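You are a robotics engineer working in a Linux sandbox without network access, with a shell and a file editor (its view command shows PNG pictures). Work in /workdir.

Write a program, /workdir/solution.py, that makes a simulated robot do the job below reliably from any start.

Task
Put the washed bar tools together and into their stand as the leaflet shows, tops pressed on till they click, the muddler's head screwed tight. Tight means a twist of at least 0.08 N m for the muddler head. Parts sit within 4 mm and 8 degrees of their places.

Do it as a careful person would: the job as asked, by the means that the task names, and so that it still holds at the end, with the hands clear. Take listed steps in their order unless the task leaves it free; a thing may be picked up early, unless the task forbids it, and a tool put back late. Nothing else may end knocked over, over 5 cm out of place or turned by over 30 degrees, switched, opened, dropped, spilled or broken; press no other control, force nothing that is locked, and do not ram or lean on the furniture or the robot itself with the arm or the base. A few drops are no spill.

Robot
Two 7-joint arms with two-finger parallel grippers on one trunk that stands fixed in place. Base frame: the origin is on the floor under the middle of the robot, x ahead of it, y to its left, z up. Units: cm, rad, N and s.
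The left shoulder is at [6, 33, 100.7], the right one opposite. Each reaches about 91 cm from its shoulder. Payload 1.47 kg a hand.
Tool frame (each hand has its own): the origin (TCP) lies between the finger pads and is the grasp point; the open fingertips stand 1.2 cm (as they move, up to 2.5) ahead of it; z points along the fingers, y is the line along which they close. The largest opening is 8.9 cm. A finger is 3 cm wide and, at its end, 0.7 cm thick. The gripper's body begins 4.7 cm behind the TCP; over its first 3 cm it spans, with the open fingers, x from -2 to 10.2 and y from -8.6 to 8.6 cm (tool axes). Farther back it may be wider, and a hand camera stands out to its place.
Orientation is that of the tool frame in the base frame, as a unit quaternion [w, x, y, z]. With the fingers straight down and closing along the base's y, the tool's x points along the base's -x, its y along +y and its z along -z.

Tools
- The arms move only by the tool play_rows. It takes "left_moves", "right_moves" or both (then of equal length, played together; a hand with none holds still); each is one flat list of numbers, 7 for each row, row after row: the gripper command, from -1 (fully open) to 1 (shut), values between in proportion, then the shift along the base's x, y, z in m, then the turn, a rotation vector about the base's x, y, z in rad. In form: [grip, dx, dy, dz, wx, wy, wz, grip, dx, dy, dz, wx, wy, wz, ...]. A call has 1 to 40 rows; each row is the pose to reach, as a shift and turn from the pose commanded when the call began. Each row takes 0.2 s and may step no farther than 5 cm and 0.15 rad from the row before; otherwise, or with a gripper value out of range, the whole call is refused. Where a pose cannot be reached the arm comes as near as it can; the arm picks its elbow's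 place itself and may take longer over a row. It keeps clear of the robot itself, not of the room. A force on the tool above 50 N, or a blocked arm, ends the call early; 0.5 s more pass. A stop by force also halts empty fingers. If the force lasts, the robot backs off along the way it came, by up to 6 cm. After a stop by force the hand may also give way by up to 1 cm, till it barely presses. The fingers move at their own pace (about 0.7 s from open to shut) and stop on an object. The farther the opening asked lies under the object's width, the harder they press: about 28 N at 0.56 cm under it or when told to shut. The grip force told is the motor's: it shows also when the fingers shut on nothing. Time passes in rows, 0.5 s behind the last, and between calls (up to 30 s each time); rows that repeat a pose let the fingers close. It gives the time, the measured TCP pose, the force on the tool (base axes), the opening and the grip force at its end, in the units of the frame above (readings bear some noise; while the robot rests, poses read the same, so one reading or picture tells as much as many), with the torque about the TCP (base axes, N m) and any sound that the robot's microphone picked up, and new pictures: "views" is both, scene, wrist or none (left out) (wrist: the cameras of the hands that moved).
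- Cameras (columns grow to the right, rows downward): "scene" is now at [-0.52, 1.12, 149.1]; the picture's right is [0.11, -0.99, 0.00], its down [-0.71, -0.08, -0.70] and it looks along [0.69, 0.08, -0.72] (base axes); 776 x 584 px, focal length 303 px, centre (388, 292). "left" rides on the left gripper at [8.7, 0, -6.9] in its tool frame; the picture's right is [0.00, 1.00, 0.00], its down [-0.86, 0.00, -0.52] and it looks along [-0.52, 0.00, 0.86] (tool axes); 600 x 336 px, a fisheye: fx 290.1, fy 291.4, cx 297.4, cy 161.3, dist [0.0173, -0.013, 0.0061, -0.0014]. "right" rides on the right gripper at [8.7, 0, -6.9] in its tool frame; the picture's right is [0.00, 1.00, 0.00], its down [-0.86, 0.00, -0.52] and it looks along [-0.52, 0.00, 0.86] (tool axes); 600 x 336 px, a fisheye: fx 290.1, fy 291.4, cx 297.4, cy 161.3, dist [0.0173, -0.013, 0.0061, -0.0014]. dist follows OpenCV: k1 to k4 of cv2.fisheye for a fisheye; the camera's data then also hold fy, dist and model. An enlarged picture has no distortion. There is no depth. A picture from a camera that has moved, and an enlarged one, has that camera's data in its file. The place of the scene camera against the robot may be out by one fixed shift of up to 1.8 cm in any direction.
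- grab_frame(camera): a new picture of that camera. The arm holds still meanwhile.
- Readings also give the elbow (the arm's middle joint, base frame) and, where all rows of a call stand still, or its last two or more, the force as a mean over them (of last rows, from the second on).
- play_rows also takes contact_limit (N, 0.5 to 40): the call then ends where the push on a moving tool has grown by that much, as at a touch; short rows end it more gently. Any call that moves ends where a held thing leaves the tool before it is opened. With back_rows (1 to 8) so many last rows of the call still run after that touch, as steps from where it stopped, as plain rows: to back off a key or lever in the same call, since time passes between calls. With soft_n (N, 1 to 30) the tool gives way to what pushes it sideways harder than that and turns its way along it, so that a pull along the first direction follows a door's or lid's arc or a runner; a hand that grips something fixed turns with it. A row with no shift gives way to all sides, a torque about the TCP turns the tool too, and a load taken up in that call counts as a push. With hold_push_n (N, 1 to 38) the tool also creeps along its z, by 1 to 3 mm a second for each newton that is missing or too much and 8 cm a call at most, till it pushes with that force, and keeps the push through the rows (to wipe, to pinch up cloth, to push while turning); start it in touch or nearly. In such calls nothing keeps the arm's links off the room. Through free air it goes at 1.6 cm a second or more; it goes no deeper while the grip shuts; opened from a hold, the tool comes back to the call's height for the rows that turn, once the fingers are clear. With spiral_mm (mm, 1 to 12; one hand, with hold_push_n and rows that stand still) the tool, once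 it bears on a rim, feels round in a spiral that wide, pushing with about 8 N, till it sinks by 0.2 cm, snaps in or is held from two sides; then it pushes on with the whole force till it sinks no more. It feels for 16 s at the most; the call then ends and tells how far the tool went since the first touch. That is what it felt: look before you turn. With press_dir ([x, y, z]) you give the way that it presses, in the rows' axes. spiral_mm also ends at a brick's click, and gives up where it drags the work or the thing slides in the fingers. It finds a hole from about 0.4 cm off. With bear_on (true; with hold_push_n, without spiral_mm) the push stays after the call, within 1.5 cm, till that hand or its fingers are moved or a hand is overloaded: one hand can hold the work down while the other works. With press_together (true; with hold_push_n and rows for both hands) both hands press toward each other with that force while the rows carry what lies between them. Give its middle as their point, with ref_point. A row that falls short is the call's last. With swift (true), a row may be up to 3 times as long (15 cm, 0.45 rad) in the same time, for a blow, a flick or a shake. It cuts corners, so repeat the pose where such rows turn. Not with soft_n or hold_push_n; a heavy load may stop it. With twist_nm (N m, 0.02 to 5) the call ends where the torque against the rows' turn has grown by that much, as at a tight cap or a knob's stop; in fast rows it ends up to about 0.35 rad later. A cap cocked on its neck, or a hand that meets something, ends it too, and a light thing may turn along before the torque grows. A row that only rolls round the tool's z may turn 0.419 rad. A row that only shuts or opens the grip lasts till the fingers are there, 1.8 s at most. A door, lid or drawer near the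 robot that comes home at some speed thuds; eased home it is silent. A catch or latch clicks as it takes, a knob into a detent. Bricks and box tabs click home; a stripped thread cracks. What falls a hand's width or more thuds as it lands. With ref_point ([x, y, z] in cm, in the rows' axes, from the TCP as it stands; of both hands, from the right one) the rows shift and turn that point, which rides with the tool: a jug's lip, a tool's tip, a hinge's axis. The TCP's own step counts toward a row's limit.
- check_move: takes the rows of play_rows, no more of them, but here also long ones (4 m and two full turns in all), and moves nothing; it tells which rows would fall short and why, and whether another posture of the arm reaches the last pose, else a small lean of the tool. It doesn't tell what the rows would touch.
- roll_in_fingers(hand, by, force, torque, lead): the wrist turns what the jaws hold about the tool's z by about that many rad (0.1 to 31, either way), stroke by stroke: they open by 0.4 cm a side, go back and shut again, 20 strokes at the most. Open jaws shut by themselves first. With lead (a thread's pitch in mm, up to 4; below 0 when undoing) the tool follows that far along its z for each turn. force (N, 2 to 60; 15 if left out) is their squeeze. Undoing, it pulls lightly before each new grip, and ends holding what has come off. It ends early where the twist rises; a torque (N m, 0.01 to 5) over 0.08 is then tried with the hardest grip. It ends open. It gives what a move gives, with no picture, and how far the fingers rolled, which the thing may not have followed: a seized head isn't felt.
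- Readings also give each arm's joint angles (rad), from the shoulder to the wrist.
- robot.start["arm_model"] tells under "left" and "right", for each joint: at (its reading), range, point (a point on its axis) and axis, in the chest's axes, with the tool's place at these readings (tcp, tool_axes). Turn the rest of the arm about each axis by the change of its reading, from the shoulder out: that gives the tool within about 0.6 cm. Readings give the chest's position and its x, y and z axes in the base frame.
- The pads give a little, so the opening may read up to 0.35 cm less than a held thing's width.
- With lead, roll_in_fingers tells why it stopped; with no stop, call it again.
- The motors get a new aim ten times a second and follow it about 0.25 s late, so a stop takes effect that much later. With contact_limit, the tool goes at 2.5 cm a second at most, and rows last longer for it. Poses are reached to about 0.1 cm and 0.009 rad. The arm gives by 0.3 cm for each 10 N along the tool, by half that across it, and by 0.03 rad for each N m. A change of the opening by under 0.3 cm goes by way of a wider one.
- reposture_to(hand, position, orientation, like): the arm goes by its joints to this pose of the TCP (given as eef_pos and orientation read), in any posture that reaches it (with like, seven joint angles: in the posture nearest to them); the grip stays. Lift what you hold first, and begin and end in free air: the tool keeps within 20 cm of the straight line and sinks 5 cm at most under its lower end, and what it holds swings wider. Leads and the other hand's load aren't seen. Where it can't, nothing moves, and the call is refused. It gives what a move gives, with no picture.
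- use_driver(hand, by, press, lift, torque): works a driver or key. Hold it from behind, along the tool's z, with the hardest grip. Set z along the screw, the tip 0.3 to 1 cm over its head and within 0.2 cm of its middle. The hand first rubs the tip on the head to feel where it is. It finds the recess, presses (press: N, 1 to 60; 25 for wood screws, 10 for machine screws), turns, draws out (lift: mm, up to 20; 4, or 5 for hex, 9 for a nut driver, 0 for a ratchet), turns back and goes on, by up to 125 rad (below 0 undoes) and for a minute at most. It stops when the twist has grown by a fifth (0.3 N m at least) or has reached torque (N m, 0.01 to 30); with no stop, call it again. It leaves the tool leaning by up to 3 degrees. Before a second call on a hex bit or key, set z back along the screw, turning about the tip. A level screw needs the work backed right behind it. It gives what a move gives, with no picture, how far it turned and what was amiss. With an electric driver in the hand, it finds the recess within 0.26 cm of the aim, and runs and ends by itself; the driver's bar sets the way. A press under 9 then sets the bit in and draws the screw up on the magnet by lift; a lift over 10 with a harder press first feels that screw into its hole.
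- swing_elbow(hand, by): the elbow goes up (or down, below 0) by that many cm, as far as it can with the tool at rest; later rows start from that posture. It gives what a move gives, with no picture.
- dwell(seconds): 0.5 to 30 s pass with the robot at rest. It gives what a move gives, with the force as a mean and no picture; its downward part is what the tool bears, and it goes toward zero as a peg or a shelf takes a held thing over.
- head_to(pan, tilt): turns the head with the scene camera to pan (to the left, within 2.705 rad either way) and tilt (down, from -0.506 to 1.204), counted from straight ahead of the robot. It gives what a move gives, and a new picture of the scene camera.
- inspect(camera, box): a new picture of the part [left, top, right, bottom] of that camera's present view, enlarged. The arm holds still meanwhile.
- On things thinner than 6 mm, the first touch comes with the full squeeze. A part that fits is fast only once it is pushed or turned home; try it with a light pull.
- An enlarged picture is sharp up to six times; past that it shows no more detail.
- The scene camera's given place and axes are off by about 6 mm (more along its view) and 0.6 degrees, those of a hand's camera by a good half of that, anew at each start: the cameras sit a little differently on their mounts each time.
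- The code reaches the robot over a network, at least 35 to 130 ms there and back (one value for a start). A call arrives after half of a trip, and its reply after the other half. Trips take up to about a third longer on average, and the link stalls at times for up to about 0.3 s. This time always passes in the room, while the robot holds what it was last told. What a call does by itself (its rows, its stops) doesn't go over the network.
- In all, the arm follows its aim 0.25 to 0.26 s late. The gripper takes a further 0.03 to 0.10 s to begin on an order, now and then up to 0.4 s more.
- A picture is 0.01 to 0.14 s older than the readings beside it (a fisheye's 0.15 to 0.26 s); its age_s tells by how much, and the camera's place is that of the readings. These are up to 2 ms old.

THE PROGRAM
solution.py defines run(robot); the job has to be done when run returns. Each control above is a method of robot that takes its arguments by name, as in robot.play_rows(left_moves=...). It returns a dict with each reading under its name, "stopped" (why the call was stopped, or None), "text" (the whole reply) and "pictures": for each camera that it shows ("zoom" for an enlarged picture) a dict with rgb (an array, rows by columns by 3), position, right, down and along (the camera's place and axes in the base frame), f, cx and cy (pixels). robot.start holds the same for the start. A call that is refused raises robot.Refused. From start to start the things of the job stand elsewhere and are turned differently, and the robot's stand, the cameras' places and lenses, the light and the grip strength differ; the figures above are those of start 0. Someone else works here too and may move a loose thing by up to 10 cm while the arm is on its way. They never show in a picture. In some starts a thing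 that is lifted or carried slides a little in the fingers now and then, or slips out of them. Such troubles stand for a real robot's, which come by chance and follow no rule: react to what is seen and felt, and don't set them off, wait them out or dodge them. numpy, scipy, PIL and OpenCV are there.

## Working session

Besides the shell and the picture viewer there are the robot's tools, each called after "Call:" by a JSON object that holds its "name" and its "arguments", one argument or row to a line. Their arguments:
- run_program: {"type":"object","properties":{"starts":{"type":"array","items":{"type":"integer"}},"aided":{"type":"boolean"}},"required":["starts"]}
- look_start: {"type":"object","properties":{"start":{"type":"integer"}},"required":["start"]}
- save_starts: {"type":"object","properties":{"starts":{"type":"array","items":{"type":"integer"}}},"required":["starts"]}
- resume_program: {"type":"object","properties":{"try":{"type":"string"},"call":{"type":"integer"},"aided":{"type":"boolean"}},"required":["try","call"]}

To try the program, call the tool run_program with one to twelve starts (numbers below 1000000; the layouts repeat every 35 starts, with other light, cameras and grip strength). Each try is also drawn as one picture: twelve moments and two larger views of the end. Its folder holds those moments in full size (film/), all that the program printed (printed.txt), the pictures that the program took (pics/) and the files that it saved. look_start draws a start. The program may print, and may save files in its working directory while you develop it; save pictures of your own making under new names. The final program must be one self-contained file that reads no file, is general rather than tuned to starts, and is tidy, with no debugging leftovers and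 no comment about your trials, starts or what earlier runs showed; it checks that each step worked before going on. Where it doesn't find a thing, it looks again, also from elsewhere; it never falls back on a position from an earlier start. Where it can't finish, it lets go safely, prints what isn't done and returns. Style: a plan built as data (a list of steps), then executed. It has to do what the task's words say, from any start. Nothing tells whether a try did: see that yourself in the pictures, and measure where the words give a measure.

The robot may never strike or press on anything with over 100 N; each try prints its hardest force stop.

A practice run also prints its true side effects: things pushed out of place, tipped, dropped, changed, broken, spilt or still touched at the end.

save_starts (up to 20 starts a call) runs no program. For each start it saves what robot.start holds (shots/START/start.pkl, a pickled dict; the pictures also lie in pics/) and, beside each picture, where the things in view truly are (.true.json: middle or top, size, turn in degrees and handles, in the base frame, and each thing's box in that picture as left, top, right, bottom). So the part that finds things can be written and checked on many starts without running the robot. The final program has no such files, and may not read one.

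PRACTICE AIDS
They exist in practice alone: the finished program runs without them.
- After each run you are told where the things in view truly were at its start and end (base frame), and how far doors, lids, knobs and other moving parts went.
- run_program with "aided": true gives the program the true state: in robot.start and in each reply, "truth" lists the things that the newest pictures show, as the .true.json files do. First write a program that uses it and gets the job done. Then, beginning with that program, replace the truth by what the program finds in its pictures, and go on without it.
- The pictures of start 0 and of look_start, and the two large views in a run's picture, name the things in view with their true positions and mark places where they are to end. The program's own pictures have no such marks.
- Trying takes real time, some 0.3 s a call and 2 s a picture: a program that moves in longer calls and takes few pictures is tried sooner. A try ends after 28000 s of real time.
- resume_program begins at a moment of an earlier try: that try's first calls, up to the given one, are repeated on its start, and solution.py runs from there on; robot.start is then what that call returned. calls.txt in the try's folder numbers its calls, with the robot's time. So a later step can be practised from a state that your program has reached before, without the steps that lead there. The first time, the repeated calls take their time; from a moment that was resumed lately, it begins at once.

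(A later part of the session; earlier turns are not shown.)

```bash
cd /workdir; cat dev/src/p3_shapes.py
```

```text
# --------------------------------------------------------------------------
# The shapes of the things
# --------------------------------------------------------------------------

COUNTER = 80.0
HOLE_DEPTH = 3.2


def circle(radius, step):
    """Unit vectors round the z axis, about step apart at this radius."""
    a = np.linspace(0, 2 * np.pi, int(2 * np.pi * radius / step) + 6, endpoint=False)
    return np.c_[np.cos(a), np.sin(a), np.zeros_like(a)]


# Bounds on log(red / green), log(blue / green) and log(brightness / the picture's median).
COLOURS = {
    'brass': ((0.1, 0.7), (-2.6, -0.6), (-1.6, 9)), 'yellow': ((0.05, 0.45), (-9, -1.25), (-1, 9)),
    'wood': ((0.28, 0.75), (-1.4, -0.5), (-1.5, 0.5)), 'dark wood': ((0.2, 0.9), (-1.1, -0.12), (-9, -0.25)),
    'red glass': ((0.28, 2.0), (-1.3, 0.0), (-9, 0.3)), 'red': ((0.65, 9), (-0.7, 0.2), (-1.2, 9)),
    'cream': ((-0.05, 0.35), (-0.75, 0.05), (-1, 9)), 'white': ((-0.08, 0.25), (-0.55, 0.1), (-0.6, 9)),
    'steel': ((-0.12, 0.24), (-0.55, 0.12), (-1.3, 9)), 'green': ((-9, 0.05), (-9, -0.45), (-9, 9)),
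    'black': ((-0.3, 0.4), (-0.6, 0.3), (-9, -0.8)),
}


class Turned:
    """A turned part: its profile (height, radius) from the foot up, the circles that show on it,
    its colours as (from height, to height, name) and a flat blade (middle height, half width, half height).
    """

    def __init__(self, profile, rings, colours, blade=None):
        self.z, self.r = np.array([(0, 0), *profile, (profile[-1][0], 0)], float).T
        self.rings, self.colours, self.blade = rings, colours, blade
        self.normals = unit(np.c_[np.diff(self.z), -np.diff(self.r)])
        self.length = blade[0] + blade[2] if blade else self.z[-1]
        self.radius = max(self.r.max(), blade[1] if blade else 0)
        self.skin, self.skin_normals = self._surface(0.45 if self.radius < 4 else 0.9)
        self.centre, self.bound = self.length / 2 * UP, np.hypot(self.length / 2, self.radius)

    def radius_at(self, z):
        return np.interp(z, self.z[1:-1], self.r[1:-1], left=0, right=0)

    def depth(self, points):
        """How far each point lies inside."""
        return self.radius_at(points[:, 2]) - norm(points[:, :2])

    def _blade_rim(self, step):
        middle, half_width, half_height = self.blade
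        c = circle(half_height, step)
        zeros = c[:, 2]
        return (np.c_[zeros, half_width * c[:, 0], middle + half_height * c[:, 1]],
                unit(np.c_[zeros, -half_width * c[:, 1], half_height * c[:, 0]]))

    def _surface(self, step):
        points, normals = [], []
        for z0, z1, r0, r1, (out, up) in zip(self.z, self.z[1:], self.r, self.r[1:], self.normals):
            for t in np.linspace(0, 1, int(np.hypot(z1 - z0, r1 - r0) / step) + 1, endpoint=False):
                r = r0 + t * (r1 - r0)
                c = circle(r, step)
                points.append(r * c + (z0 + t * (z1 - z0)) * UP)
                normals.append(out * c + up * UP)
        if self.blade:
            rim, middle = self._blade_rim(step)[0], self.blade[0] * UP
            for scale, side in ((1, 1), (1, -1), (0.7, 1), (0.7, -1), (0.35, 1), (0.35, -1)):
                points.append(middle + scale * (rim - middle))
                normals.append(np.tile([side, 0.0, 0.0], (len(rim), 1)))
        return np.vstack(points), np.vstack(normals)

    def patches(self, eye):
        """For each band of colour, some points on it that face the eye."""
        facing = self.skin[(unit(eye - self.skin) * self.skin_normals).sum(1) > 0.35]
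        for low, high, colour in self.colours:
            points = facing[(facing[:, 2] > low) & (facing[:, 2] < high)]
            yield colour, points[np.linspace(0, len(points) - 1, min(len(points), 24)).astype(int)]

    def edges(self, eye, step):
        """Points on the edges that show from the eye, and the edges' directions."""
        points, tangents = [], []
        reach, facing = np.hypot(eye[0], eye[1]) + 1e-9, np.arctan2(eye[1], eye[0])
        for z0, z1, r0, r1, (out, up) in zip(self.z, self.z[1:], self.r, self.r[1:], self.normals):
            cosine = (r0 - up * (eye[2] - z0) / out) / reach if out > 1e-6 else 2
            if abs(cosine) < 1:
                n = int(np.hypot(z1 - z0, r1 - r0) / step) + 1
                t = (np.arange(n)[:, None] + 0.5) / n
                for a in (facing + np.arccos(cosine), facing - np.arccos(cosine)):
                    c = np.array([np.cos(a), np.sin(a), 0])
                    a0, a1 = r0 * c + z0 * UP, r1 * c + z1 * UP
                    points.append(a0 + t * (a1 - a0))
                    tangents.append(np.tile(unit(a1 - a0), (n, 1)))
        corners = [(z, r) for z, r in zip(self.z[1:-1], self.r[1:-1])]
        for i, (z, r) in enumerate(corners + [ring for ring in self.rings if ring not in corners]):
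            c = circle(r, step)
            if (z, r) not in self.rings:
                front = [out * (c @ eye - r) + up * (eye[2] - z) > 0 for out, up in self.normals[i:i + 2]]
                c = c[front[0] != front[1]]
            points.append(r * c + z * UP)
            tangents.append(np.c_[-c[:, 1], c[:, 0], c[:, 2]])
        if self.blade:
            rim, along = self._blade_rim(step)
            points.append(rim)
            tangents.append(along)
        points, tangents = np.vstack(points), np.vstack(tangents)
        shown = ~self.hides(points, eye, -0.05)
        return points[shown], tangents[shown]

    def hides(self, points, eye, margin=0.0):
        """Which points have this part between them and the eye."""
        way = unit(eye - points) + 1e-9
        t = (self.z[1:-1] - points[:, 2:]) / way[:, 2:]
        crossings = points[:, None, :2] + t[..., None] * way[:, None, :2]
        hidden = ((t > 0.1) & (norm(crossings) < self.r[1:-1] + margin)).any(1)
        t = -(points[:, :2] * way[:, :2]).sum(1) / (way[:, :2] ** 2).sum(1)
        nearest = points + np.maximum(t, 0.2)[:, None] * way
        radius = self.radius_at(nearest[:, 2])
        hidden |= (radius > 0) & (norm(nearest[:, :2]) < radius + margin)
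        if self.blade:
            middle, half_width, half_height = self.blade
            t = -points[:, 0] / way[:, 0]
            on = points + t[:, None] * way - middle * UP
            hidden |= (t > 0.1) & (np.hypot(on[:, 1] / (half_width + margin), on[:, 2] / (half_height + margin)) < 1)
        return hidden


Hole = namedtuple('Hole', 'x y radius')


class Block:
    """A block with holes in its top; the origin lies in the top, x points away from the robot."""

    def __init__(self, low, high, height, holes):
        self.low, self.high, self.height = np.array(low), np.array(high), height
        self.holes = {name: Hole(*hole) for name, hole in holes.items()}
        self.solid = Boxes([box([*low, -height], [*high, 0])])
        self.skin = self.solid.skin
        self.centre, self.bound = self.solid.centres[0], norm(self.solid.halves[0])

    def seat(self, name):
        """The pose of a part that stands in the hole of this name."""
        hole = self.holes[name]
        return Pose([hole.x, hole.y, -HOLE_DEPTH])

    def depth(self, points):
        """How far each point lies inside."""
        off_holes = [norm(points[:, :2] - [hole.x, hole.y]) - hole.radius for hole in self.holes.values()]
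        return np.min([-self.solid.distance(points), *off_holes], 0)

    def patches(self, eye):
        return ()

    def edges(self, eye, step):
        points, tangents = [], []
        for hole in self.holes.values():
            c = circle(hole.radius, step)
            points.append(hole.radius * c + [hole.x, hole.y, 0])
            tangents.append(np.c_[-c[:, 1], c[:, 0], c[:, 2]])
        (x0, y0), (x1, y1) = self.low, self.high
        corners = np.array([[x0, y0, 0], [x1, y0, 0], [x1, y1, 0], [x0, y1, 0]])
        for a, b in zip(corners, np.roll(corners, 1, 0)):
            t = np.linspace(0.02, 0.98, int(norm(b - a) / step / 2))[:, None]
            points.append(a + t * (b - a))
            tangents.append(np.tile(unit(b - a), (len(t), 1)))
        return np.vstack(points), np.vstack(tangents)

    def hides(self, points, eye, margin=0.0):
        return self.solid.hides(points, eye, -0.03)


SYRUP = [(0, 2.5), (10.7, 2.5), (13.3, 1.25), (15.3, 1.25)]
SHAPES = {
    'stand': Block((-8.2, -14.6), (7.8, 11.0), height=4.0, holes={
        'body': (3.4, 7.2, 2.6), 'julep': (6, 0, 0.66), 'stirrer 1': (6, -6.8, 0.5), 'stirrer 2': (6, -12.2, 0.5),
        'bottle': (0, 0, 2.0), 'handle': (0, -6.4, 1.2), 'reamer': (0, -12.2, 0.95),
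        'large thimble': (-5.2, 8.2, 1.8), 'small thimble': (-5.8, 3.0, 1.4), 'pick 1': (-6.2, -2.0, 0.265),
        'pick 2': (-6.2, -5.6, 0.265), 'pick 3': (-6.2, -9.2, 0.265), 'pick 4': (-6.2, -12.8, 0.265)}),
    'rack': Block((-23.7, -5.5), (1.75, 5.5), height=3.8, holes={
        'julep': (0, 0, 0.66), 'stirrer 1': (-6.05, 3.5, 0.5), 'stirrer 2': (-6.05, -3.5, 0.5),
        'pick 1': (-16.9, 3.5, 0.265), 'pick 2': (-16.9, -3.5, 0.265), 'pick 3': (-11.5, 3.5, 0.265),
        'pick 4': (-11.5, -3.5, 0.265), 'pourer': (-22.0, 3.5, 0.68), 'spare': (-22.0, -3.5, 0.9)}),
    'body': Turned([(0, 2.25), (9.8, 2.85)], [(9.8, 2.85)], [(1, 9.5, 'brass')]),
    'top': Turned([(0, 2.55), (0.85, 2.6), (0.9, 2.85), (1.5, 2.85), (2.3, 2.65), (3.0, 2.3), (3.7, 1.27), (5.1, 1.27)],
                  [(5.1, 1.27)], [(1, 5.2, 'brass')]),
    'cap': Turned([(0, 1.6), (2.0, 1.6), (2.1, 1.5)], [(2.1, 1.5)], [(0.3, 2.2, 'brass')]),
    'bottle': Turned([(0, 1.9), (5.7, 1.9), (6.8, 1.6), (7.6, 1.05), (9.6, 1.05)],
                     [(3.3, 1.9), (5.7, 1.9), (9.6, 1.05), (9.6, 0.72)],
                     [(0.3, 3.1, 'red glass'), (3.5, 5.5, 'cream'), (5.9, 9.5, 'red glass')]),
    'pourer': Turned([(0, 0.55), (1.6, 0.58), (1.601, 1.02), (2.6, 1.02), (2.601, 0.38), (4.9, 0.2)],
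                     [(2.6, 1.02), (4.9, 0.2)], [(1.7, 5, 'steel')]),
    'handle': Turned([(0, 1.1), (12.4, 1.1), (12.401, 0.39), (13.8, 0.39)], [(12.4, 1.1), (13.8, 0.39)],
                     [(0.5, 12, 'dark wood')]),
    'head': Turned([(0, 1.35), (2.55, 1.35)], [(2.55, 1.35)], [(0.3, 2.7, 'white')]),
    'reamer': Turned([(0, 0.83), (8, 0.83), (8.001, 1.62), (9.2, 1.62), (11.3, 1.05), (12.6, 0.2)], [],
                     [(0.5, 7.5, 'wood'), (8.2, 12.4, 'yellow')]),
    'large thimble': Turned([(0, 1.7), (6.6, 1.7)], [(6.6, 1.7)], [(0.5, 6.5, 'steel')]),
    'small thimble': Turned([(0, 1.3), (5.4, 1.3)], [(5.4, 1.3)], [(0.5, 5.3, 'steel')]),
    'pick': Turned([(0, 0.16), (7.7, 0.16), (7.701, 0.57), (8.7, 0.57), (9, 0.3)], [], [(7.9, 9.1, 'red')]),
    'stirrer': Turned([(0, 0.4), (4.1, 0.4), (4.5, 0.28), (15.2, 0.28)], [], [(0.5, 18.5, 'brass')],
                      blade=(16.9, 1.05, 1.8)),
    'julep': Turned([(0, 0.57), (8.5, 0.57), (9, 0.4)], [], [(0.5, 8.5, 'black')], blade=(11.5, 2.5, 2.5)),
    'red syrup': Turned(SYRUP, [(5.3, 2.5), (9.1, 2.5)], [(0.3, 4.5, 'red glass'), (9.5, 12.5, 'red glass')]),
    'green syrup': Turned(SYRUP, [(5.3, 2.5), (9.1, 2.5)], [(0.3, 4.5, 'green'), (9.5, 12.5, 'green')]),
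    'carafe': Turned([(0, 5.15), (3, 5.45), (11.1, 3.55), (11.101, 5.1), (11.6, 5.1), (11.601, 1.95), (18.75, 5.7)],
                     [(11.6, 5.1), (18.75, 5.7)], [(12, 18.7, 'cream')]),
    'kettle': Turned([(0, 8.8), (2, 8.8), (2.001, 8.1), (21.3, 5.9), (23.8, 2)], [(2, 8.8), (21.3, 5.9)],
                     [(0.2, 1.9, 'black')]),
    'cup': Turned([(0, 3), (2.5, 4.7), (6.45, 5.5)], [(6.45, 5.5)], []),
}


class Thing:
    """A named thing and where it is believed to be (None while that is unknown)."""

    def __init__(self, name, pose=None):
        self.name, self.pose, self.last_seen = name, pose, None
        self.kind = name.rstrip(' 1234')
        self.shape = SHAPES[self.kind]

    @property
    def middle(self):
        return self.pose.apply(self.shape.centre)

    def cloud(self):
        return self.pose.apply(self.shape.skin)

    def lose(self):
        self.last_seen, self.pose = self.middle, None
```

```bash
cd /workdir; cat dev/src/p4_vision.py
```

```text
# --------------------------------------------------------------------------
# Pictures, and fitting shapes to them
# --------------------------------------------------------------------------

Match = namedtuple('Match', 'view points normals targets')
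Fit = namedtuple('Fit', 'pose score')


def nudge(x):
    """The small motion of six numbers: a shift and a rotation vector."""
    return Pose(x[:3], turn(x[3:]))


def sample(image, uv):
    flat = uv.reshape(-1, 2).astype(np.float32)
    rows = -(-len(flat) // 1000) or 1
    grid = np.resize(flat, (rows, 1000, 2)) if len(flat) else np.zeros((1, 1000, 2), np.float32)
    values = cv2.remap(image, grid, None, cv2.INTER_LINEAR, borderMode=cv2.BORDER_REPLICATE)
    return values.reshape(rows * 1000, -1)[:len(flat)].reshape(*uv.shape[:-1], -1 if len(flat) else 3)


class Camera:
    """A camera, and the correction to its stated place."""

    def __init__(self, name, doubt):
        self.name = name
        self.doubt = np.array([doubt] * 3 + [0.012] * 3)
        self.mount = Pose()


class View:
    """A picture, where it was taken from, and the robot's parts that may stand in it, as (pose, boxes, margin)."""

    def __init__(self, picture, camera, limbs):
        self.camera, self.limbs = camera, limbs
        u, _, vt = np.linalg.svd(np.column_stack([picture['right'], picture['down'], picture['along']]))
        self.stated = Pose(picture['position'], u @ vt)
        self.f = np.array([picture['f'], picture.get('fy', picture['f'])])
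        self.centre = np.array([picture['cx'], picture['cy']]) - 0.5
        self.fisheye = picture['dist'] if picture.get('model') == 'fisheye' else None
        self.size = np.array(picture['rgb'].shape[1::-1])
        self.rgb = np.asarray(picture['rgb'], np.float32)
        self.image = cv2.GaussianBlur(np.sqrt(self.rgb / self.rgb.mean() + 0.02), (0, 0), 0.8)
        self.correction = Pose()
        self._grain, self._tint = {}, {}

    @property
    def pose(self):
        return self.stated @ self.camera.mount @ self.correction

    def project(self, points, pose=None):
        q = (pose or self.pose).local(points)
        if self.fisheye is None:
            return self.centre + self.f * q[..., :2] / np.maximum(q[..., 2:], 1e-3)
        r = norm(q[..., :2]) + 1e-9
        a = np.arctan2(r, q[..., 2])
        bent = a * np.polyval([*self.fisheye[::-1], 1], a * a)
        return self.centre + self.f * q[..., :2] * (bent / r)[..., None]

    def inside(self, uv, border=2):
        return ((uv > border) & (uv < self.size - 1 - border)).all(-1)

    def pixel_size(self, point):
        return norm(point - self.pose.p) / self.f[0]

    def clear(self, points, others):
        """Which points lie in the picture with no limb or other thing in front of them."""
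        eye = self.pose.p
        shown = self.inside(self.project(points))
        for pose, boxes, margin in self.limbs:
            if shown.any():
                shown[shown] = ~boxes.hides(pose.local(points[shown]), pose.local(eye), margin)
        if not shown.any():
            return shown
        middle = points[shown].mean(0)
        way, spread = unit(middle - eye), norm(points[shown] - middle).max()
        for other in others:
            if shown.any() and norm(np.cross(other.middle - eye, way)) < other.shape.bound + spread:
                shown[shown] = ~other.shape.hides(other.pose.local(points[shown]), other.pose.local(eye), 0.05)
        return shown

    def grain(self, blur):
        """The way edges run at each pixel, as a vector of twice their angle; short where they are faint."""
        if blur not in self._grain:
            gx, gy = (cv2.Sobel(self.image, cv2.CV_32F, *d, scale=1 / 8) for d in ((1, 0), (0, 1)))
            xx, yy, xy = (cv2.GaussianBlur(a.sum(2), (0, 0), blur) for a in (gx * gx, gy * gy, gx * gy))
            self._grain[blur] = np.dstack([xx - yy, 2 * xy]) / (xx + yy + 0.02 ** 2)[..., None]
        return self._grain[blur]

    def tint(self, colour):
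        """Where the picture has this colour."""
        if colour not in self._tint:
            logs = np.log(cv2.GaussianBlur(self.rgb, (0, 0), 0.8) + 4)
            red, green, blue = logs.transpose(2, 0, 1)
            values = (red - green, blue - green, logs.max(2) - np.log(np.median(self.rgb[::4, ::4]) + 4))
            within = [(value > low) & (value < high) for value, (low, high) in zip(values, COLOURS[colour])]
            self._tint[colour] = np.all(within, 0).astype(np.float32)
        return self._tint[colour]

    def colour_votes(self, shape, pose, others=(), shifts=np.zeros((1, 3))):
        """For each shift of the pose, which of the shape's points in view have the colour they should."""
        votes = [np.zeros((len(shifts), 0))]
        for colour, local in shape.patches(pose.local(self.pose.p)):
            points = pose.apply(local)
            points = points[self.clear(points, others)]
            if len(points):
                votes.append(sample(self.tint(colour), self.project(points + shifts[:, None]))[..., 0])
        return np.hstack(votes)

    def outline(self, shape, pose, others=(), spacing=3.0):
        """Points on a shape's edges that show here (shape's frame), their pixels and normals."""
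        step = max(spacing * self.pixel_size(pose.p), 0.05)
        local, tangents = shape.edges(pose.local(self.pose.p), step)
        points = pose.apply(local)
        uv = self.project(points)
        along = self.project(points + step * tangents @ pose.R.T) - uv
        keep = self.clear(points, others) & (norm(along) > 0.2 * spacing)
        return local[keep], uv[keep], unit(along[keep])[:, ::-1] * [1, -1]

    def support(self, shape, pose, others=(), blur=0.6):
        """How well each point of a shape's outline is borne out, from -1 to 1."""
        _, uv, normals = self.outline(shape, pose, others)
        return (sample(self.grain(blur), uv)[:, :2] * doubled(normals)).sum(1)

    def match(self, shape, pose, reach, others=()):
        """Pair the points of a shape's outline with edges in the picture within reach (cm)."""
        local, uv, normals = self.outline(shape, pose, others)
        width = max(reach / self.pixel_size(pose.p), 1.5)
        offsets = np.arange(-np.ceil(width) - 1, np.ceil(width) + 1.1, 0.5)
        across = uv[:, None] + offsets[:, None] * normals[:, None]
        sideways = (normals[:, ::-1] * [1, -1])[:, None]
        colours = sum(sample(self.image, across + s * sideways) for s in (-1.2, 0, 1.2)) / 3
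        slope = norm(np.gradient(colours, 0.5, axis=1))
        before, here, after = slope[:, :-2], slope[:, 1:-1], slope[:, 2:]
        merit = here / (here + 0.04) * np.exp(-0.7 * (offsets[1:-1] / width) ** 2)
        merit *= (here >= before) & (here >= after) & (here > 0.012)
        at = (np.arange(len(uv)), merit.argmax(1))
        fine = (before[at] - after[at]) / (before[at] + after[at] - 2 * here[at] - 1e-9) / 4
        targets = (uv * normals).sum(1) + offsets[1:-1][at[1]] + fine
        found = merit[at] > 0
        return Match(self, local[found], normals[found], targets[found])


def doubled(normals):
    x, y = normals.T
    return np.c_[x * x - y * y, 2 * x * y]


def misfit(match, pose, camera_pose=None):
    uv = match.view.project(pose.apply(match.points), camera_pose)
    return (uv * match.normals).sum(1) - match.targets


def settle(residuals, x, doubt):
    """Robust least squares (pixels); doubt is each unknown's prior spread about 0, and 0 fixes it."""
    x, free = x.copy(), np.flatnonzero(doubt)
    r = residuals(x)
    if len(r) < 8:
        return x
    J = np.column_stack([(residuals(x + 1e-4 * np.eye(len(x))[i]) - r) / 1e-4 for i in free])
    step, stiffness = np.zeros(len(free)), (3.0 / doubt[free]) ** 2
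    for _ in range(6):
        e = r + J @ step
        weights = 1 / (1 + (e / max(1.5 * np.median(np.abs(e)), 0.4)) ** 2) ** 1.5
        step = -np.linalg.solve((J.T * weights) @ J + np.diag(stiffness), (J.T * weights) @ r + stiffness * x[free])
    x[free] += step
    return x


def colour_factor(votes):
    return np.minimum(1, 0.2 + 1.2 * (votes.sum(1) + 2) / (votes.shape[1] + 3))


def likeness(shape, pose, views, others=()):
    """How well the views bear out a shape's edges and colours, up to 1; few points in view count for little."""
    values = [view.support(shape, pose, others) for view in views]
    weights = np.array([len(v) / (len(v) + 30) for v in values])
    edges = sum(w * v.mean() for w, v in zip(weights, values) if len(v)) / max(weights.sum(), 0.5)
    return edges * colour_factor(np.hstack([view.colour_votes(shape, pose, others) for view in views]))[0]


def fit(shape, pose, views, doubt, reaches=(0.4, 0.25, 0.12, 0.06), others=(), frame=None):
    """Move a shape till its edges lie on those in the views.

    doubt gives the freedom along and about (rad) the axes of frame, by default the base's at the shape's foot.
    """
    frame = frame or Pose(pose.p)
    rest, x, doubt = frame.inverse() @ pose, np.zeros(6), np.array(doubt, float)
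    for reach in reaches:
        matches = [view.match(shape, frame @ nudge(x) @ rest, reach, others) for view in views]
        x = settle(lambda v: np.concatenate([misfit(m, frame @ nudge(v) @ rest) for m in matches]), x, doubt)
    pose = frame @ nudge(x) @ rest
    return Fit(pose, likeness(shape, pose, views, others))


def scan(view, shape, pose, shifts, others=(), blur=1.5, spacing=5.0):
    """The support for a shape at pose plus each of the shifts, which should be small against its distance."""
    local, _, normals = view.outline(shape, pose, others, spacing)
    if len(local) < 10:
        return np.zeros(len(shifts))
    uv = view.project(pose.apply(local) + shifts[:, None])
    votes = (sample(view.grain(blur), uv) * doubled(normals)).sum(2) * view.inside(uv)
    return votes.sum(1) / (len(local) + 8) * colour_factor(view.colour_votes(shape, pose, others, shifts))


def square(half, step):
    """Level shifts that fill a square."""
    a = np.arange(-half + step / 2, half, step)
    return np.array([(x, y, 0) for x in a for y in a])


def proposals(shape, poses, half, views, others, count):
    """The most likely places of a shape, each within half of one of the poses."""
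    found = []
    for view in views:
        for pose in poses:
            middle = pose.apply(shape.centre)
            if view.inside(view.project(middle), -20):
                size = view.pixel_size(middle)
                step = max(0.3, 2 * size)
                shifts = square(half, step)
                scores = scan(view, shape, pose, shifts, others, blur=round(min(step / size / 2, 3)), spacing=6)
                found.append((scores.max(), pose + shifts[scores.argmax()]))
    best = []
    for score, pose in sorted(found, key=lambda f: -f[0]):
        if len(best) < count and all(norm(pose.p - b.p) > 0.6 or pose.axis @ b.axis < 0.9 for b in best):
            best.append(pose)
    return best


def calibrate(things, views, reaches, others=()):
    """Find together where the blocks stand and how the cameras sit on their mounts."""
    cameras = list({view.camera.name: view.camera for view in views}.values())
    starts = [thing.pose for thing in things] + [camera.mount for camera in cameras]
    doubt = np.concatenate([[2, 2, 0.1, 0, 0, 0.1]] * len(things) + [camera.doubt for camera in cameras])

    def put(x):
        poses = [start @ nudge(part) for start, part in zip(starts, x.reshape(-1, 6))]
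        for thing, pose in zip(things, poses):
            thing.pose = pose
        for camera, pose in zip(cameras, poses[len(things):]):
            camera.mount = pose

    def residuals(x):
        put(x)
        return np.concatenate([misfit(match, thing.pose) for thing, match in matches])

    x = np.zeros(len(doubt))
    for reach in reaches:
        matches = []
        for thing, view in itertools.product(things, views):
            pose = thing.pose
            if reach > 0.3:
                shifts = square(reach, 0.1)
                pose = pose + shifts[scan(view, thing.shape, pose, shifts, others, spacing=8).argmax()]
            matches.append((thing, view.match(thing.shape, pose, min(reach, 0.25), others)))
        x = settle(residuals, x, doubt)
        put(x)
```

```bash
cd /workdir; cat dev/src/p5_world.py
```

```text
# --------------------------------------------------------------------------
# Keeping track of where things are
# --------------------------------------------------------------------------

LOOSE = ('body', 'top', 'cap', 'bottle', 'handle', 'head', 'reamer', 'large thimble', 'small thimble')
RACKED = ('stirrer 1', 'stirrer 2', 'julep', 'pourer', 'pick 1', 'pick 2', 'pick 3', 'pick 4')
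BYSTANDERS = ('red syrup', 'green syrup', 'carafe', 'kettle', 'cup 1', 'cup 2')
WORK_AREA = (np.array([-22.0, -44.0]), np.array([22.0, 44.0]))
CORK_LENGTH = 1.6
LIKELY, DOUBTFUL = 0.5, 0.33


class Eyes:
    """The three cameras."""

    def __init__(self, link, hands):
        self.link, self.hands = link, {hand.name: hand for hand in hands}
        self.cameras = {'scene': Camera('scene', 1.5), **{name: Camera(name, 0.4) for name in self.hands}}
        self.plain = {name: self._view(name, picture) for name, picture in link.readings['pictures'].items()}
        self.on_tool = {name: hand.pose.inverse() @ self.plain[name].stated for name, hand in self.hands.items()}

    def _view(self, name, picture):
        limbs = [(hand.pose, gripper(hand.gap), 0.03 if hand.name == name else 0.3) for hand in self.hands.values()]
        limbs += [(Pose(), hand.arm.limbs(hand.joints), 1.0) for hand in self.hands.values() if hand.name != name]
        return View(picture, self.cameras[name], limbs)

    def turn_head(self, pan, tilt):
        self.plain['scene'] = self._view('scene', self.link.call('head_to', pan=pan, tilt=tilt)['pictures']['scene'])
        return self.plain['scene']

    def steady(self):
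        self.link.call('dwell', seconds=0.5)

    def whole(self, name):
        return self._view(name, self.link.call('grab_frame', camera=name)['pictures'][name])

    def zoom(self, name, points):
        """An enlarged picture that takes in the points."""
        plain = self.plain[name]
        place = self.hands[name].pose @ self.on_tool[name] if name in self.hands else plain.stated
        uv = np.clip(plain.project(points, place @ plain.camera.mount), 0, plain.size)
        size = np.clip(np.ptp(uv, axis=0) + 10, 120, plain.size)
        corner = np.clip((uv.min(0) + uv.max(0) - size) / 2, 0, plain.size - size)
        reply = self.link.call('inspect', camera=name, box=[int(x) for x in (*corner, *(corner + size))])
        return self._view(name, reply['pictures']['zoom'])

    def aim_at(self, hand, point, heading, pitch, height):
        """The tool pose at this height from which the hand's camera sees the point above the fingers."""
        camera = Pose(R=attitude(heading, pitch)) @ self.on_tool[hand.name]
        ray = camera.R @ [0, -0.15, 1]
        return Pose(point + ray * (height + camera.p[2] - point[2]) / ray[2] - camera.p, attitude(heading, pitch))


def corners(low, high):
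    return np.array(list(itertools.product(*zip(low, high))), float)


def around(point, reach):
    return point + corners([-reach] * 3, [reach] * 3)


def lattice(low, high, step):
    """The middles of level square tiles that cover a rectangle."""
    counts = np.maximum(1, np.ceil((high - low) / step))
    xs, ys = ((a + b) / 2 + step * (np.arange(n) - (n - 1) / 2) for a, b, n in zip(low, high, counts))
    return [np.array([x, y]) for x in xs for y in ys]


class World:
    """All things, and how they are found and followed in the pictures."""

    def __init__(self, hands):
        self.hands = hands
        self.things = {name: Thing(name) for name in ('stand', 'rack', *LOOSE, *RACKED, *BYSTANDERS)}
        self.stand, self.rack = self['stand'], self['rack']

    def __getitem__(self, name):
        return self.things[name]

    def known(self, *but):
        return [thing for thing in self.things.values() if thing.pose and thing not in but]

    def missing(self):
        """The things of the job that are not found, and any other that was seen before and has gone."""
        return [thing for thing in self.things.values()
                if not thing.pose and (thing.name not in BYSTANDERS or thing.last_seen is not None)]

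    def area(self, margin=0.0):
        return self.stand.pose.p[:2] + WORK_AREA[0] - margin, self.stand.pose.p[:2] + WORK_AREA[1] + margin

    def rack_seat(self, thing, hole):
        return self.rack.pose @ self.rack.shape.seat(hole) + (HOLE_DEPTH - CORK_LENGTH) * UP * (thing.kind == 'pourer')

    def refit(self, thing, views, pose=None, reaches=(0.35, 0.2, 0.1, 0.06)):
        """Fit a thing that rests at about this pose, with the freedom that its support leaves it."""
        pose = pose or thing.pose
        if isinstance(thing.shape, Block):
            doubt = (1, 1, 0, 0, 0, 0.1)
        elif pose.tilt > 12:
            doubt = (1, 1, 0.15, 0.1, 0.1, 0.3)
        elif pose.p[2] < COUNTER + 0.3:
            doubt = (1, 1, 0, 0, 0, 0)
        else:
            doubt = (0.1, 0.1, 0, 0.05, 0.05, 0.3 if thing.shape.blade else 0)
        return fit(thing.shape, pose, views, doubt, reaches, self.known(thing))

    def shows(self, thing, view):
        """Whether enough of a thing is in view to tell if it is there."""
        others = self.known(thing)
        blocks = [other for other in others if isinstance(other.shape, Block)]
        edges = thing.pose.apply(thing.shape.edges(thing.pose.local(view.pose.p), 0.4)[0])
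        above_holes = np.all([block.shape.solid.distance(block.pose.local(edges)) > 0 for block in blocks], 0)
        seen = view.clear(edges[above_holes], others)
        return len(seen) and seen.mean() > 0.55 and len(view.outline(thing.shape, thing.pose, others)[0]) > 25

    def check(self, views):
        """Follow the things that should show in the views; raises Trouble if any has gone."""
        held, gone = [hand.load for hand in self.hands], []
        for thing in self.known(*held):
            telling = [view for view in views if self.shows(thing, view)]
            if telling and max(likeness(thing.shape, thing.pose, [v], self.known(thing)) for v in telling) < DOUBTFUL:
                best = max((self.refit(thing, [view]) for view in telling), key=lambda f: f.score)
                if best.score < DOUBTFUL:
                    gone.append(thing)
                elif best.score > LIKELY:
                    thing.pose = best.pose
        for thing in gone:
            thing.lose()
        if gone:
            raise Trouble('no longer in place: ' + ', '.join(thing.name for thing in gone))

    def collides(self, thing, pose):
        cloud = pose.apply(thing.shape.skin)
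        return any((other.shape.depth(other.pose.local(cloud)) > 0.3).mean() > 0.03
                   or norm(pose.apply(thing.shape.centre) - other.middle) < 1.5 for other in self.known(thing))

    def assign(self, guesses, views):
        """Give things their places, surest first. guesses is a list of (thing, pose)."""
        fits = [(thing, self.refit(thing, views, pose, (0.4, 0.2, 0.1))) for thing, pose in guesses]
        for thing, found in sorted(fits, key=lambda f: -f[1].score):
            enough = DOUBTFUL if thing.name in BYSTANDERS and thing.last_seen is None else LIKELY
            if not thing.pose and found.score > enough and not self.collides(thing, found.pose):
                thing.pose = found.pose

    def standing_guesses(self, thing, views, low, high):
        """Where within a rectangle a thing may stand on the counter, as judged from each view."""
        guesses = []
        for view in views:
            close = view.camera.name != 'scene'
            tile = 4 if close else max(7, 2 * thing.shape.radius)
            poses = [Pose([*xy, COUNTER]) for xy in lattice(low, high, tile)
                     if not close or norm(xy - view.pose.p[:2]) < 15]
            guesses += proposals(thing.shape, poses, tile / 2, [view], self.known(), 1 if close else 2)
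        return [(thing, pose) for pose in guesses]

    def find_block(self, thing, views, low, high):
        poses = [Pose([*xy, COUNTER + thing.shape.height], about_z(yaw))
                 for xy in lattice(low, high, 10) for yaw in range(-15, 16, 3)]
        fits = [self.refit(thing, views, pose, (0.8, 0.4, 0.2))
                for pose in proposals(thing.shape, poses, 5, views, self.known(), 3)]
        best = max(fits, key=lambda f: f.score, default=None)
        if best and best.score > 0.4:
            thing.pose = best.pose
```

```bash
cd /workdir; cat dev/src/p6_planner.py
```

```text
# --------------------------------------------------------------------------
# Planning grips and paths that touch nothing else
# --------------------------------------------------------------------------

# For each kind: heights of the fingers' lowest corner over its foot, and leans of the tool, best first.
GRIPS = {
    'body': ((6.5, 7.6), (30, 20, 40)), 'top': ((3.85,), (25, 15, 35)), 'cap': ((0.5,), (25, 15, 35)),
    'bottle': ((7.7,), (30, 20, 40)), 'pourer': ((1.85,), (20, 28, 12, 36)), 'handle': ((9, 10.4), (30, 20, 40)),
    'head': ((0.7,), (22, 30, 14, 38)), 'reamer': ((7.3,), (30, 20, 40)), 'large thimble': ((4, 4.8), (30, 20, 40)),
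    'small thimble': ((3.6,), (30, 20, 40)), 'pick': ((6.7, 5.9), (33, 25, 40, 17)),
    'stirrer': ((9.4, 8), (33, 25, 40)), 'julep': ((3.8,), (46, 54, 60)),
}
# Boxes in the stand's frame that are taken to be full of other things.
BEYOND_WORK_AREA = Boxes([box([-23, 44, -5], [40, 99, 4]), box([-23, -99, -5], [40, -46, 4]),
                          box([17, -99, -5], [40, -39, 32]), box([31, -99, -5], [60, 99, 60])])
# Heights on the handle and leans of the tool for holding it while its head is screwed on.
HOLDS = ((7.6, 88), (8.4, 88), (6.8, 82))
AMPLE, TIGHT = 1.2, 0.45
CRUISE = 97.0

Grip = namedtuple('Grip', 'tool width')
Way = namedtuple('Way', 'hand tool hover opening posture room merit')
Transfer = namedtuple('Transfer', 'grip pick place')
Stroke = namedtuple('Stroke', 'way angle')


def corner_grip(shape, height, pitch):
    """A grip on the part's flanks, as the tool's pose in the part's frame and the width held."""
    R = attitude(0, pitch)
    span = height + np.linspace(0.1, min(4.5, 3 / np.sin(np.radians(pitch))), 20)
    width = round(2 * float(shape.radius_at(span).max()), 2)
    return Grip(Pose([-0.4, 0, height] - R @ [-FINGER_HALF_WIDTH, 0, fingertip(width)], R), width)


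def cross_grip(shape, height, pitch, depth):
    """A grip across the part, whose axis passes that deep between the fingers."""
    R = attitude(0, pitch)
    width = round(2 * float(shape.radius_at(height + np.linspace(-1.4, 1.4, 15)).max()), 2)
    return Grip(Pose(height * UP - R @ [0, 0, fingertip(width) - depth], R), width)


def grips(thing):
    return [corner_grip(thing.shape, height, pitch) for height, pitch in itertools.product(*GRIPS[thing.kind])]


def spun(pose, degrees):
    return pose @ Pose(R=about_z(degrees))


def fan(step, count):
    """Angles to both sides of 0, smallest first."""
    return sorted(range(-count * step, count * step + 1, step), key=abs)


def lowest(tool, gap):
    return tool.apply(gripper(gap).skin)[:, 2].min()


def at_cruise(tool, gap):
    """The pose, lifted if need be till the gripper is above all loose things."""
    return tool + max(0, CRUISE - lowest(tool, gap)) * UP


class Space:
    """Everything that a hand must keep clear of; the fingers may come close to the host of their part."""

    def __init__(self, world, *ignored, host=None, extra=()):
        things = world.known(*ignored)
        self.stand = world.stand.pose
        self.host = host.cloud() if host else np.zeros((0, 3))
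        self.blocks = [thing for thing in things if isinstance(thing.shape, Block)]
        clouds = [thing.cloud() for thing in things if thing not in self.blocks and thing is not host]
        clouds += [thing.pose.apply(thing.shape.skin + 2 * thing.shape.skin_normals)
                   for thing in things if thing.kind in ('carafe', 'kettle')]
        self.points = np.vstack([*clouds, *extra, np.zeros((1, 3))])
        self.tree = cKDTree(self.points)

    def over_surfaces(self, points):
        """How far each point is from the counter and the blocks."""
        return np.min([points[:, 2] - COUNTER,
                       *(block.shape.solid.distance(block.pose.local(points)) for block in self.blocks)], 0)

    def room(self, tool, gap):
        """The gripper's clearance, up to 3; fingertips may come four times nearer to a support."""
        shape = gripper(gap)
        skin = tool.apply(shape.skin)
        low = skin[:, 2] < COUNTER + 7
        surfaces = self.over_surfaces(skin[low]) * np.where(shape.skin[low, 2] > -1, 4, 1)
        beyond = BEYOND_WORK_AREA.distance(self.stand.local(skin[::5])) + TIGHT
        return min(clearance(self.points, tool, gap), surfaces.min(initial=3), beyond.min())

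    def room_for_part(self, shape, pose):
        cloud = pose.apply(shape.skin[::2])
        return min(self.tree.query(cloud, distance_upper_bound=3)[0].min(), self.over_surfaces(cloud).min(), 3)

    def room_for_arm(self, hand, posture):
        limbs = hand.arm.limbs(posture)
        over_counter = limbs.skin[self.stand.local(limbs.skin)[:, 0] > WORK_AREA[0][0] - 2]
        return min(limbs.distance(self.points[::3]).min(), over_counter[:, 2].min(initial=np.inf) - COUNTER)


def clearance(points, tool, gap):
    """The distance from the gripper to the nearest of the points, up to 3."""
    shape, local = gripper(gap), tool.local(points)
    local = local[((local > shape.skin.min(0) - 3) & (local < shape.skin.max(0) + 3)).all(1)]
    return min(3, shape.distance(local).min(initial=3))


class Planner:
    def __init__(self, world):
        self.world = world

    def posture(self, hand, tool):
        """An easy posture for a pose of the tool, or None."""
        seeds = [EASY_POSTURE + [-np.radians(hand.heading_to(tool.p)), 0, 0, 0, 0, 0, roll] for roll in (0, 2, -2)]
        if tool.axis[2] > -0.3:
            seeds = [LEVEL_POSTURE * [hand.side, 1, hand.side, 1, hand.side, 1, hand.side]]
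        elif tool.R[2, 0] > 0.15 and tool.axis[0] > 0:
            seeds = seeds[:1]
        for seed in seeds:
            q = hand.arm.solve(tool, seed, 30)
            if q is not None and hand.arm.easy(q):
                return q
        return None

    def way(self, hand, thing, pose, grip, space, lift=4.8):
        """The roomiest way for the hand to come to, or leave, a grip on the thing at this pose."""
        tool = pose @ grip.tool
        room = min(space.room(tool + z * UP, grip.width) for z in np.arange(0, lift + 0.1, 1.6))
        if room < TIGHT:
            return None
        posture = self.posture(hand, tool)
        if posture is None or space.room_for_arm(hand, posture) < 1:
            return None
        cloud, ahead = np.vstack([pose.apply(thing.shape.skin), space.host]), unit(level(tool.axis))
        back = (cloud @ ahead).min() - (tool.apply([FINGER_HALF_WIDTH, 0, 2.55]) @ ahead) - 1.2
        exits = [UP * (cloud[:, 2].max() + 1.2 - lowest(tool, grip.width))] if tool.axis[2] < -0.3 else []
        if tool.axis @ ahead > 0.3:
            exits += [tool.axis * back / (tool.axis @ ahead), ahead * back]
        best = None
        for rank, (shift, slack) in enumerate(itertools.product(exits, (1.8, 1.2))):
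            opening, hover = min(round(grip.width + slack, 2), FULL_GAP), tool + shift
            path = [tool, *polyline([tool, hover, hover + 3 * UP], 1.3)]
            if min(clearance(cloud, p, opening) for p in path) < 0.2:
                continue
            free = min(room, *(space.room(p, opening) for p in path))
            strain = np.abs(posture - EASY_POSTURE)[[2, 4, 6]].sum() + 2 * max(0, 1.1 - posture[3])
            merit = min(free, 1.6) - 0.05 * rank - 0.12 * strain - 0.3 * (abs(posture[5]) < 0.12)
            if (free >= TIGHT and (not best or merit > best.merit)
                    and hand.arm.follow(posture, polyline([tool, hover, at_cruise(hover, opening) + UP], 3))):
                best = Way(hand, tool, hover, opening, posture, free, merit)
            if best and best.room >= min(room, 1.6) - 0.1:
                break
        return best

    def ways(self, hand, thing, pose, grip, space, spins=None):
        """The ways to a grip for turns about the part's axis, by turn; it stops at the first good one."""
        natural = hand.heading_to(pose.p) - pose.yaw
        found = {}
        for spin in spins or [natural + turn_by for turn_by in fan(15, 6)]:
            way = self.way(hand, thing, spun(pose, spin), grip, space)
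            if way:
                found[spin] = way
                if way.room >= 1.6:
                    break
        return found

    def best_way(self, hand, thing, pose, grip, space, spins=None):
        return max(self.ways(hand, thing, pose, grip, space, spins).values(), key=lambda w: w.merit, default=None)

    def transfer(self, thing, goal, host=None):
        """The best hand, grip and ways to take a thing and bring it to the goal, or None."""
        space = Space(self.world, thing, host=host)
        best, best_merit = None, -np.inf
        hands = sorted(self.world.hands, key=lambda hand: -hand.side * (thing.pose.p[1] + goal.p[1]))
        for (h, hand), (g, grip) in itertools.product(enumerate(hands), enumerate(grips(thing))):
            for spins in [[s] for s in fan(6, 11)] if thing.shape.blade else [None]:
                pick = self.best_way(hand, thing, thing.pose, grip, space, spins)
                place = pick and self.best_way(hand, thing, goal, grip, space, spins)
                if place:
                    merit = min(pick.merit, place.merit) + 0.2 * (pick.merit + place.merit) - 0.04 * g - 0.05 * h
                    if merit > best_merit:
                        best, best_merit = Transfer(grip, pick, place), merit
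                    if min(pick.room, place.room) >= AMPLE:
                        return best
        return best

    def screwing(self, head, handle):
        """Ways for one hand to hold the handle from the front and for the other to turn the head, or None."""
        best, best_merit = None, -np.inf
        for holder, turner in itertools.permutations(self.world.hands):
            space = Space(self.world, handle, head)
            holds = [self.way(holder, handle, spun(handle.pose, heading - handle.pose.yaw),
                              cross_grip(handle.shape, height, pitch, 1.2), space, lift=0)
                     for (height, pitch), heading in itertools.product(HOLDS, fan(8, 4))]
            for hold in sorted(filter(None, holds), key=lambda way: -way.room)[:6]:
                stroke = self.stroke(turner, head, handle, hold)
                merit = stroke and min(hold.room, stroke.way.room, 1.6) + stroke.angle / 100
                if stroke and merit > best_merit:
                    best, best_merit = (hold, stroke), merit
            if best_merit > AMPLE + 0.6:
                break
        return best

    def stroke(self, hand, head, handle, hold):
        """The longest clockwise turn of the head that keeps clear of the holding hand, or None."""
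        holder = hold.tool.apply(gripper(hold.opening).skin)
        space, best = Space(self.world, head, host=handle, extra=[holder]), None
        for grip in grips(head):
            start, posture, room = None, None, 3
            for heading in range(80, -81, -10):
                pose = spun(head.pose, heading - head.pose.yaw)
                tool = pose @ grip.tool
                free = min(space.room(tool + z * UP, grip.width + 1.2) for z in (0, -0.6))
                postures = start and free > 0.8 and hand.arm.follow(posture, [tool])
                if postures and angle < 90:
                    posture, angle, room = postures[-1], angle + 10, min(room, free)
                    if angle >= 40 and (not best or angle + 40 * min(room, 1.6) > best_merit):
                        best, best_merit = Stroke(start._replace(room=room), angle), angle + 40 * min(room, 1.6)
                else:
                    start = free > 0.8 and self.way(hand, head, pose, grip, space, lift=0)
                    posture, angle, room = start and start.posture, 0, free
        return best

    def route(self, hand, start, posture, goal, gap, space):
        """The corners of a clear path that the arm can follow, and its last posture; a load is kept low."""
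        def clear(tool):
            if hand.load:
                return space.room(tool, gap) > 1.5 and space.room_for_part(hand.load.shape, tool @ hand.hold) > 1.3
            return space.room(tool, gap) > 2.5

        floor = min(start.p[2], goal.p[2])
        if not hand.load:
            floor = CRUISE + max(pose.p[2] - lowest(pose, gap) for pose in (start, goal))
        for height, pull in itertools.product(np.arange(floor, 122, 1.0), (0, 7, 14)):
            a, b = (pose.at_height(max(height, pose.p[2])) for pose in (start, goal))
            middle = line(a, b, norm(b.p - a.p) / 1.99 + 1e-6, 9)[0] + [-pull, 0, 0]
            if pull and hand.load and middle.p[0] < self.world.area()[0][0] + 6:
                continue
            across = [a, middle, b] if pull else [a, b]
            if all(clear(tool) for tool in [a, b, *polyline(across, 1.5)]):
                postures = hand.arm.follow(posture, polyline([start, *across, goal], 2.5))
                if postures and min(space.room_for_arm(hand, q) for q in postures[::3]) > 1:
                    return [*across, goal], postures[-1]
        return None, None
```

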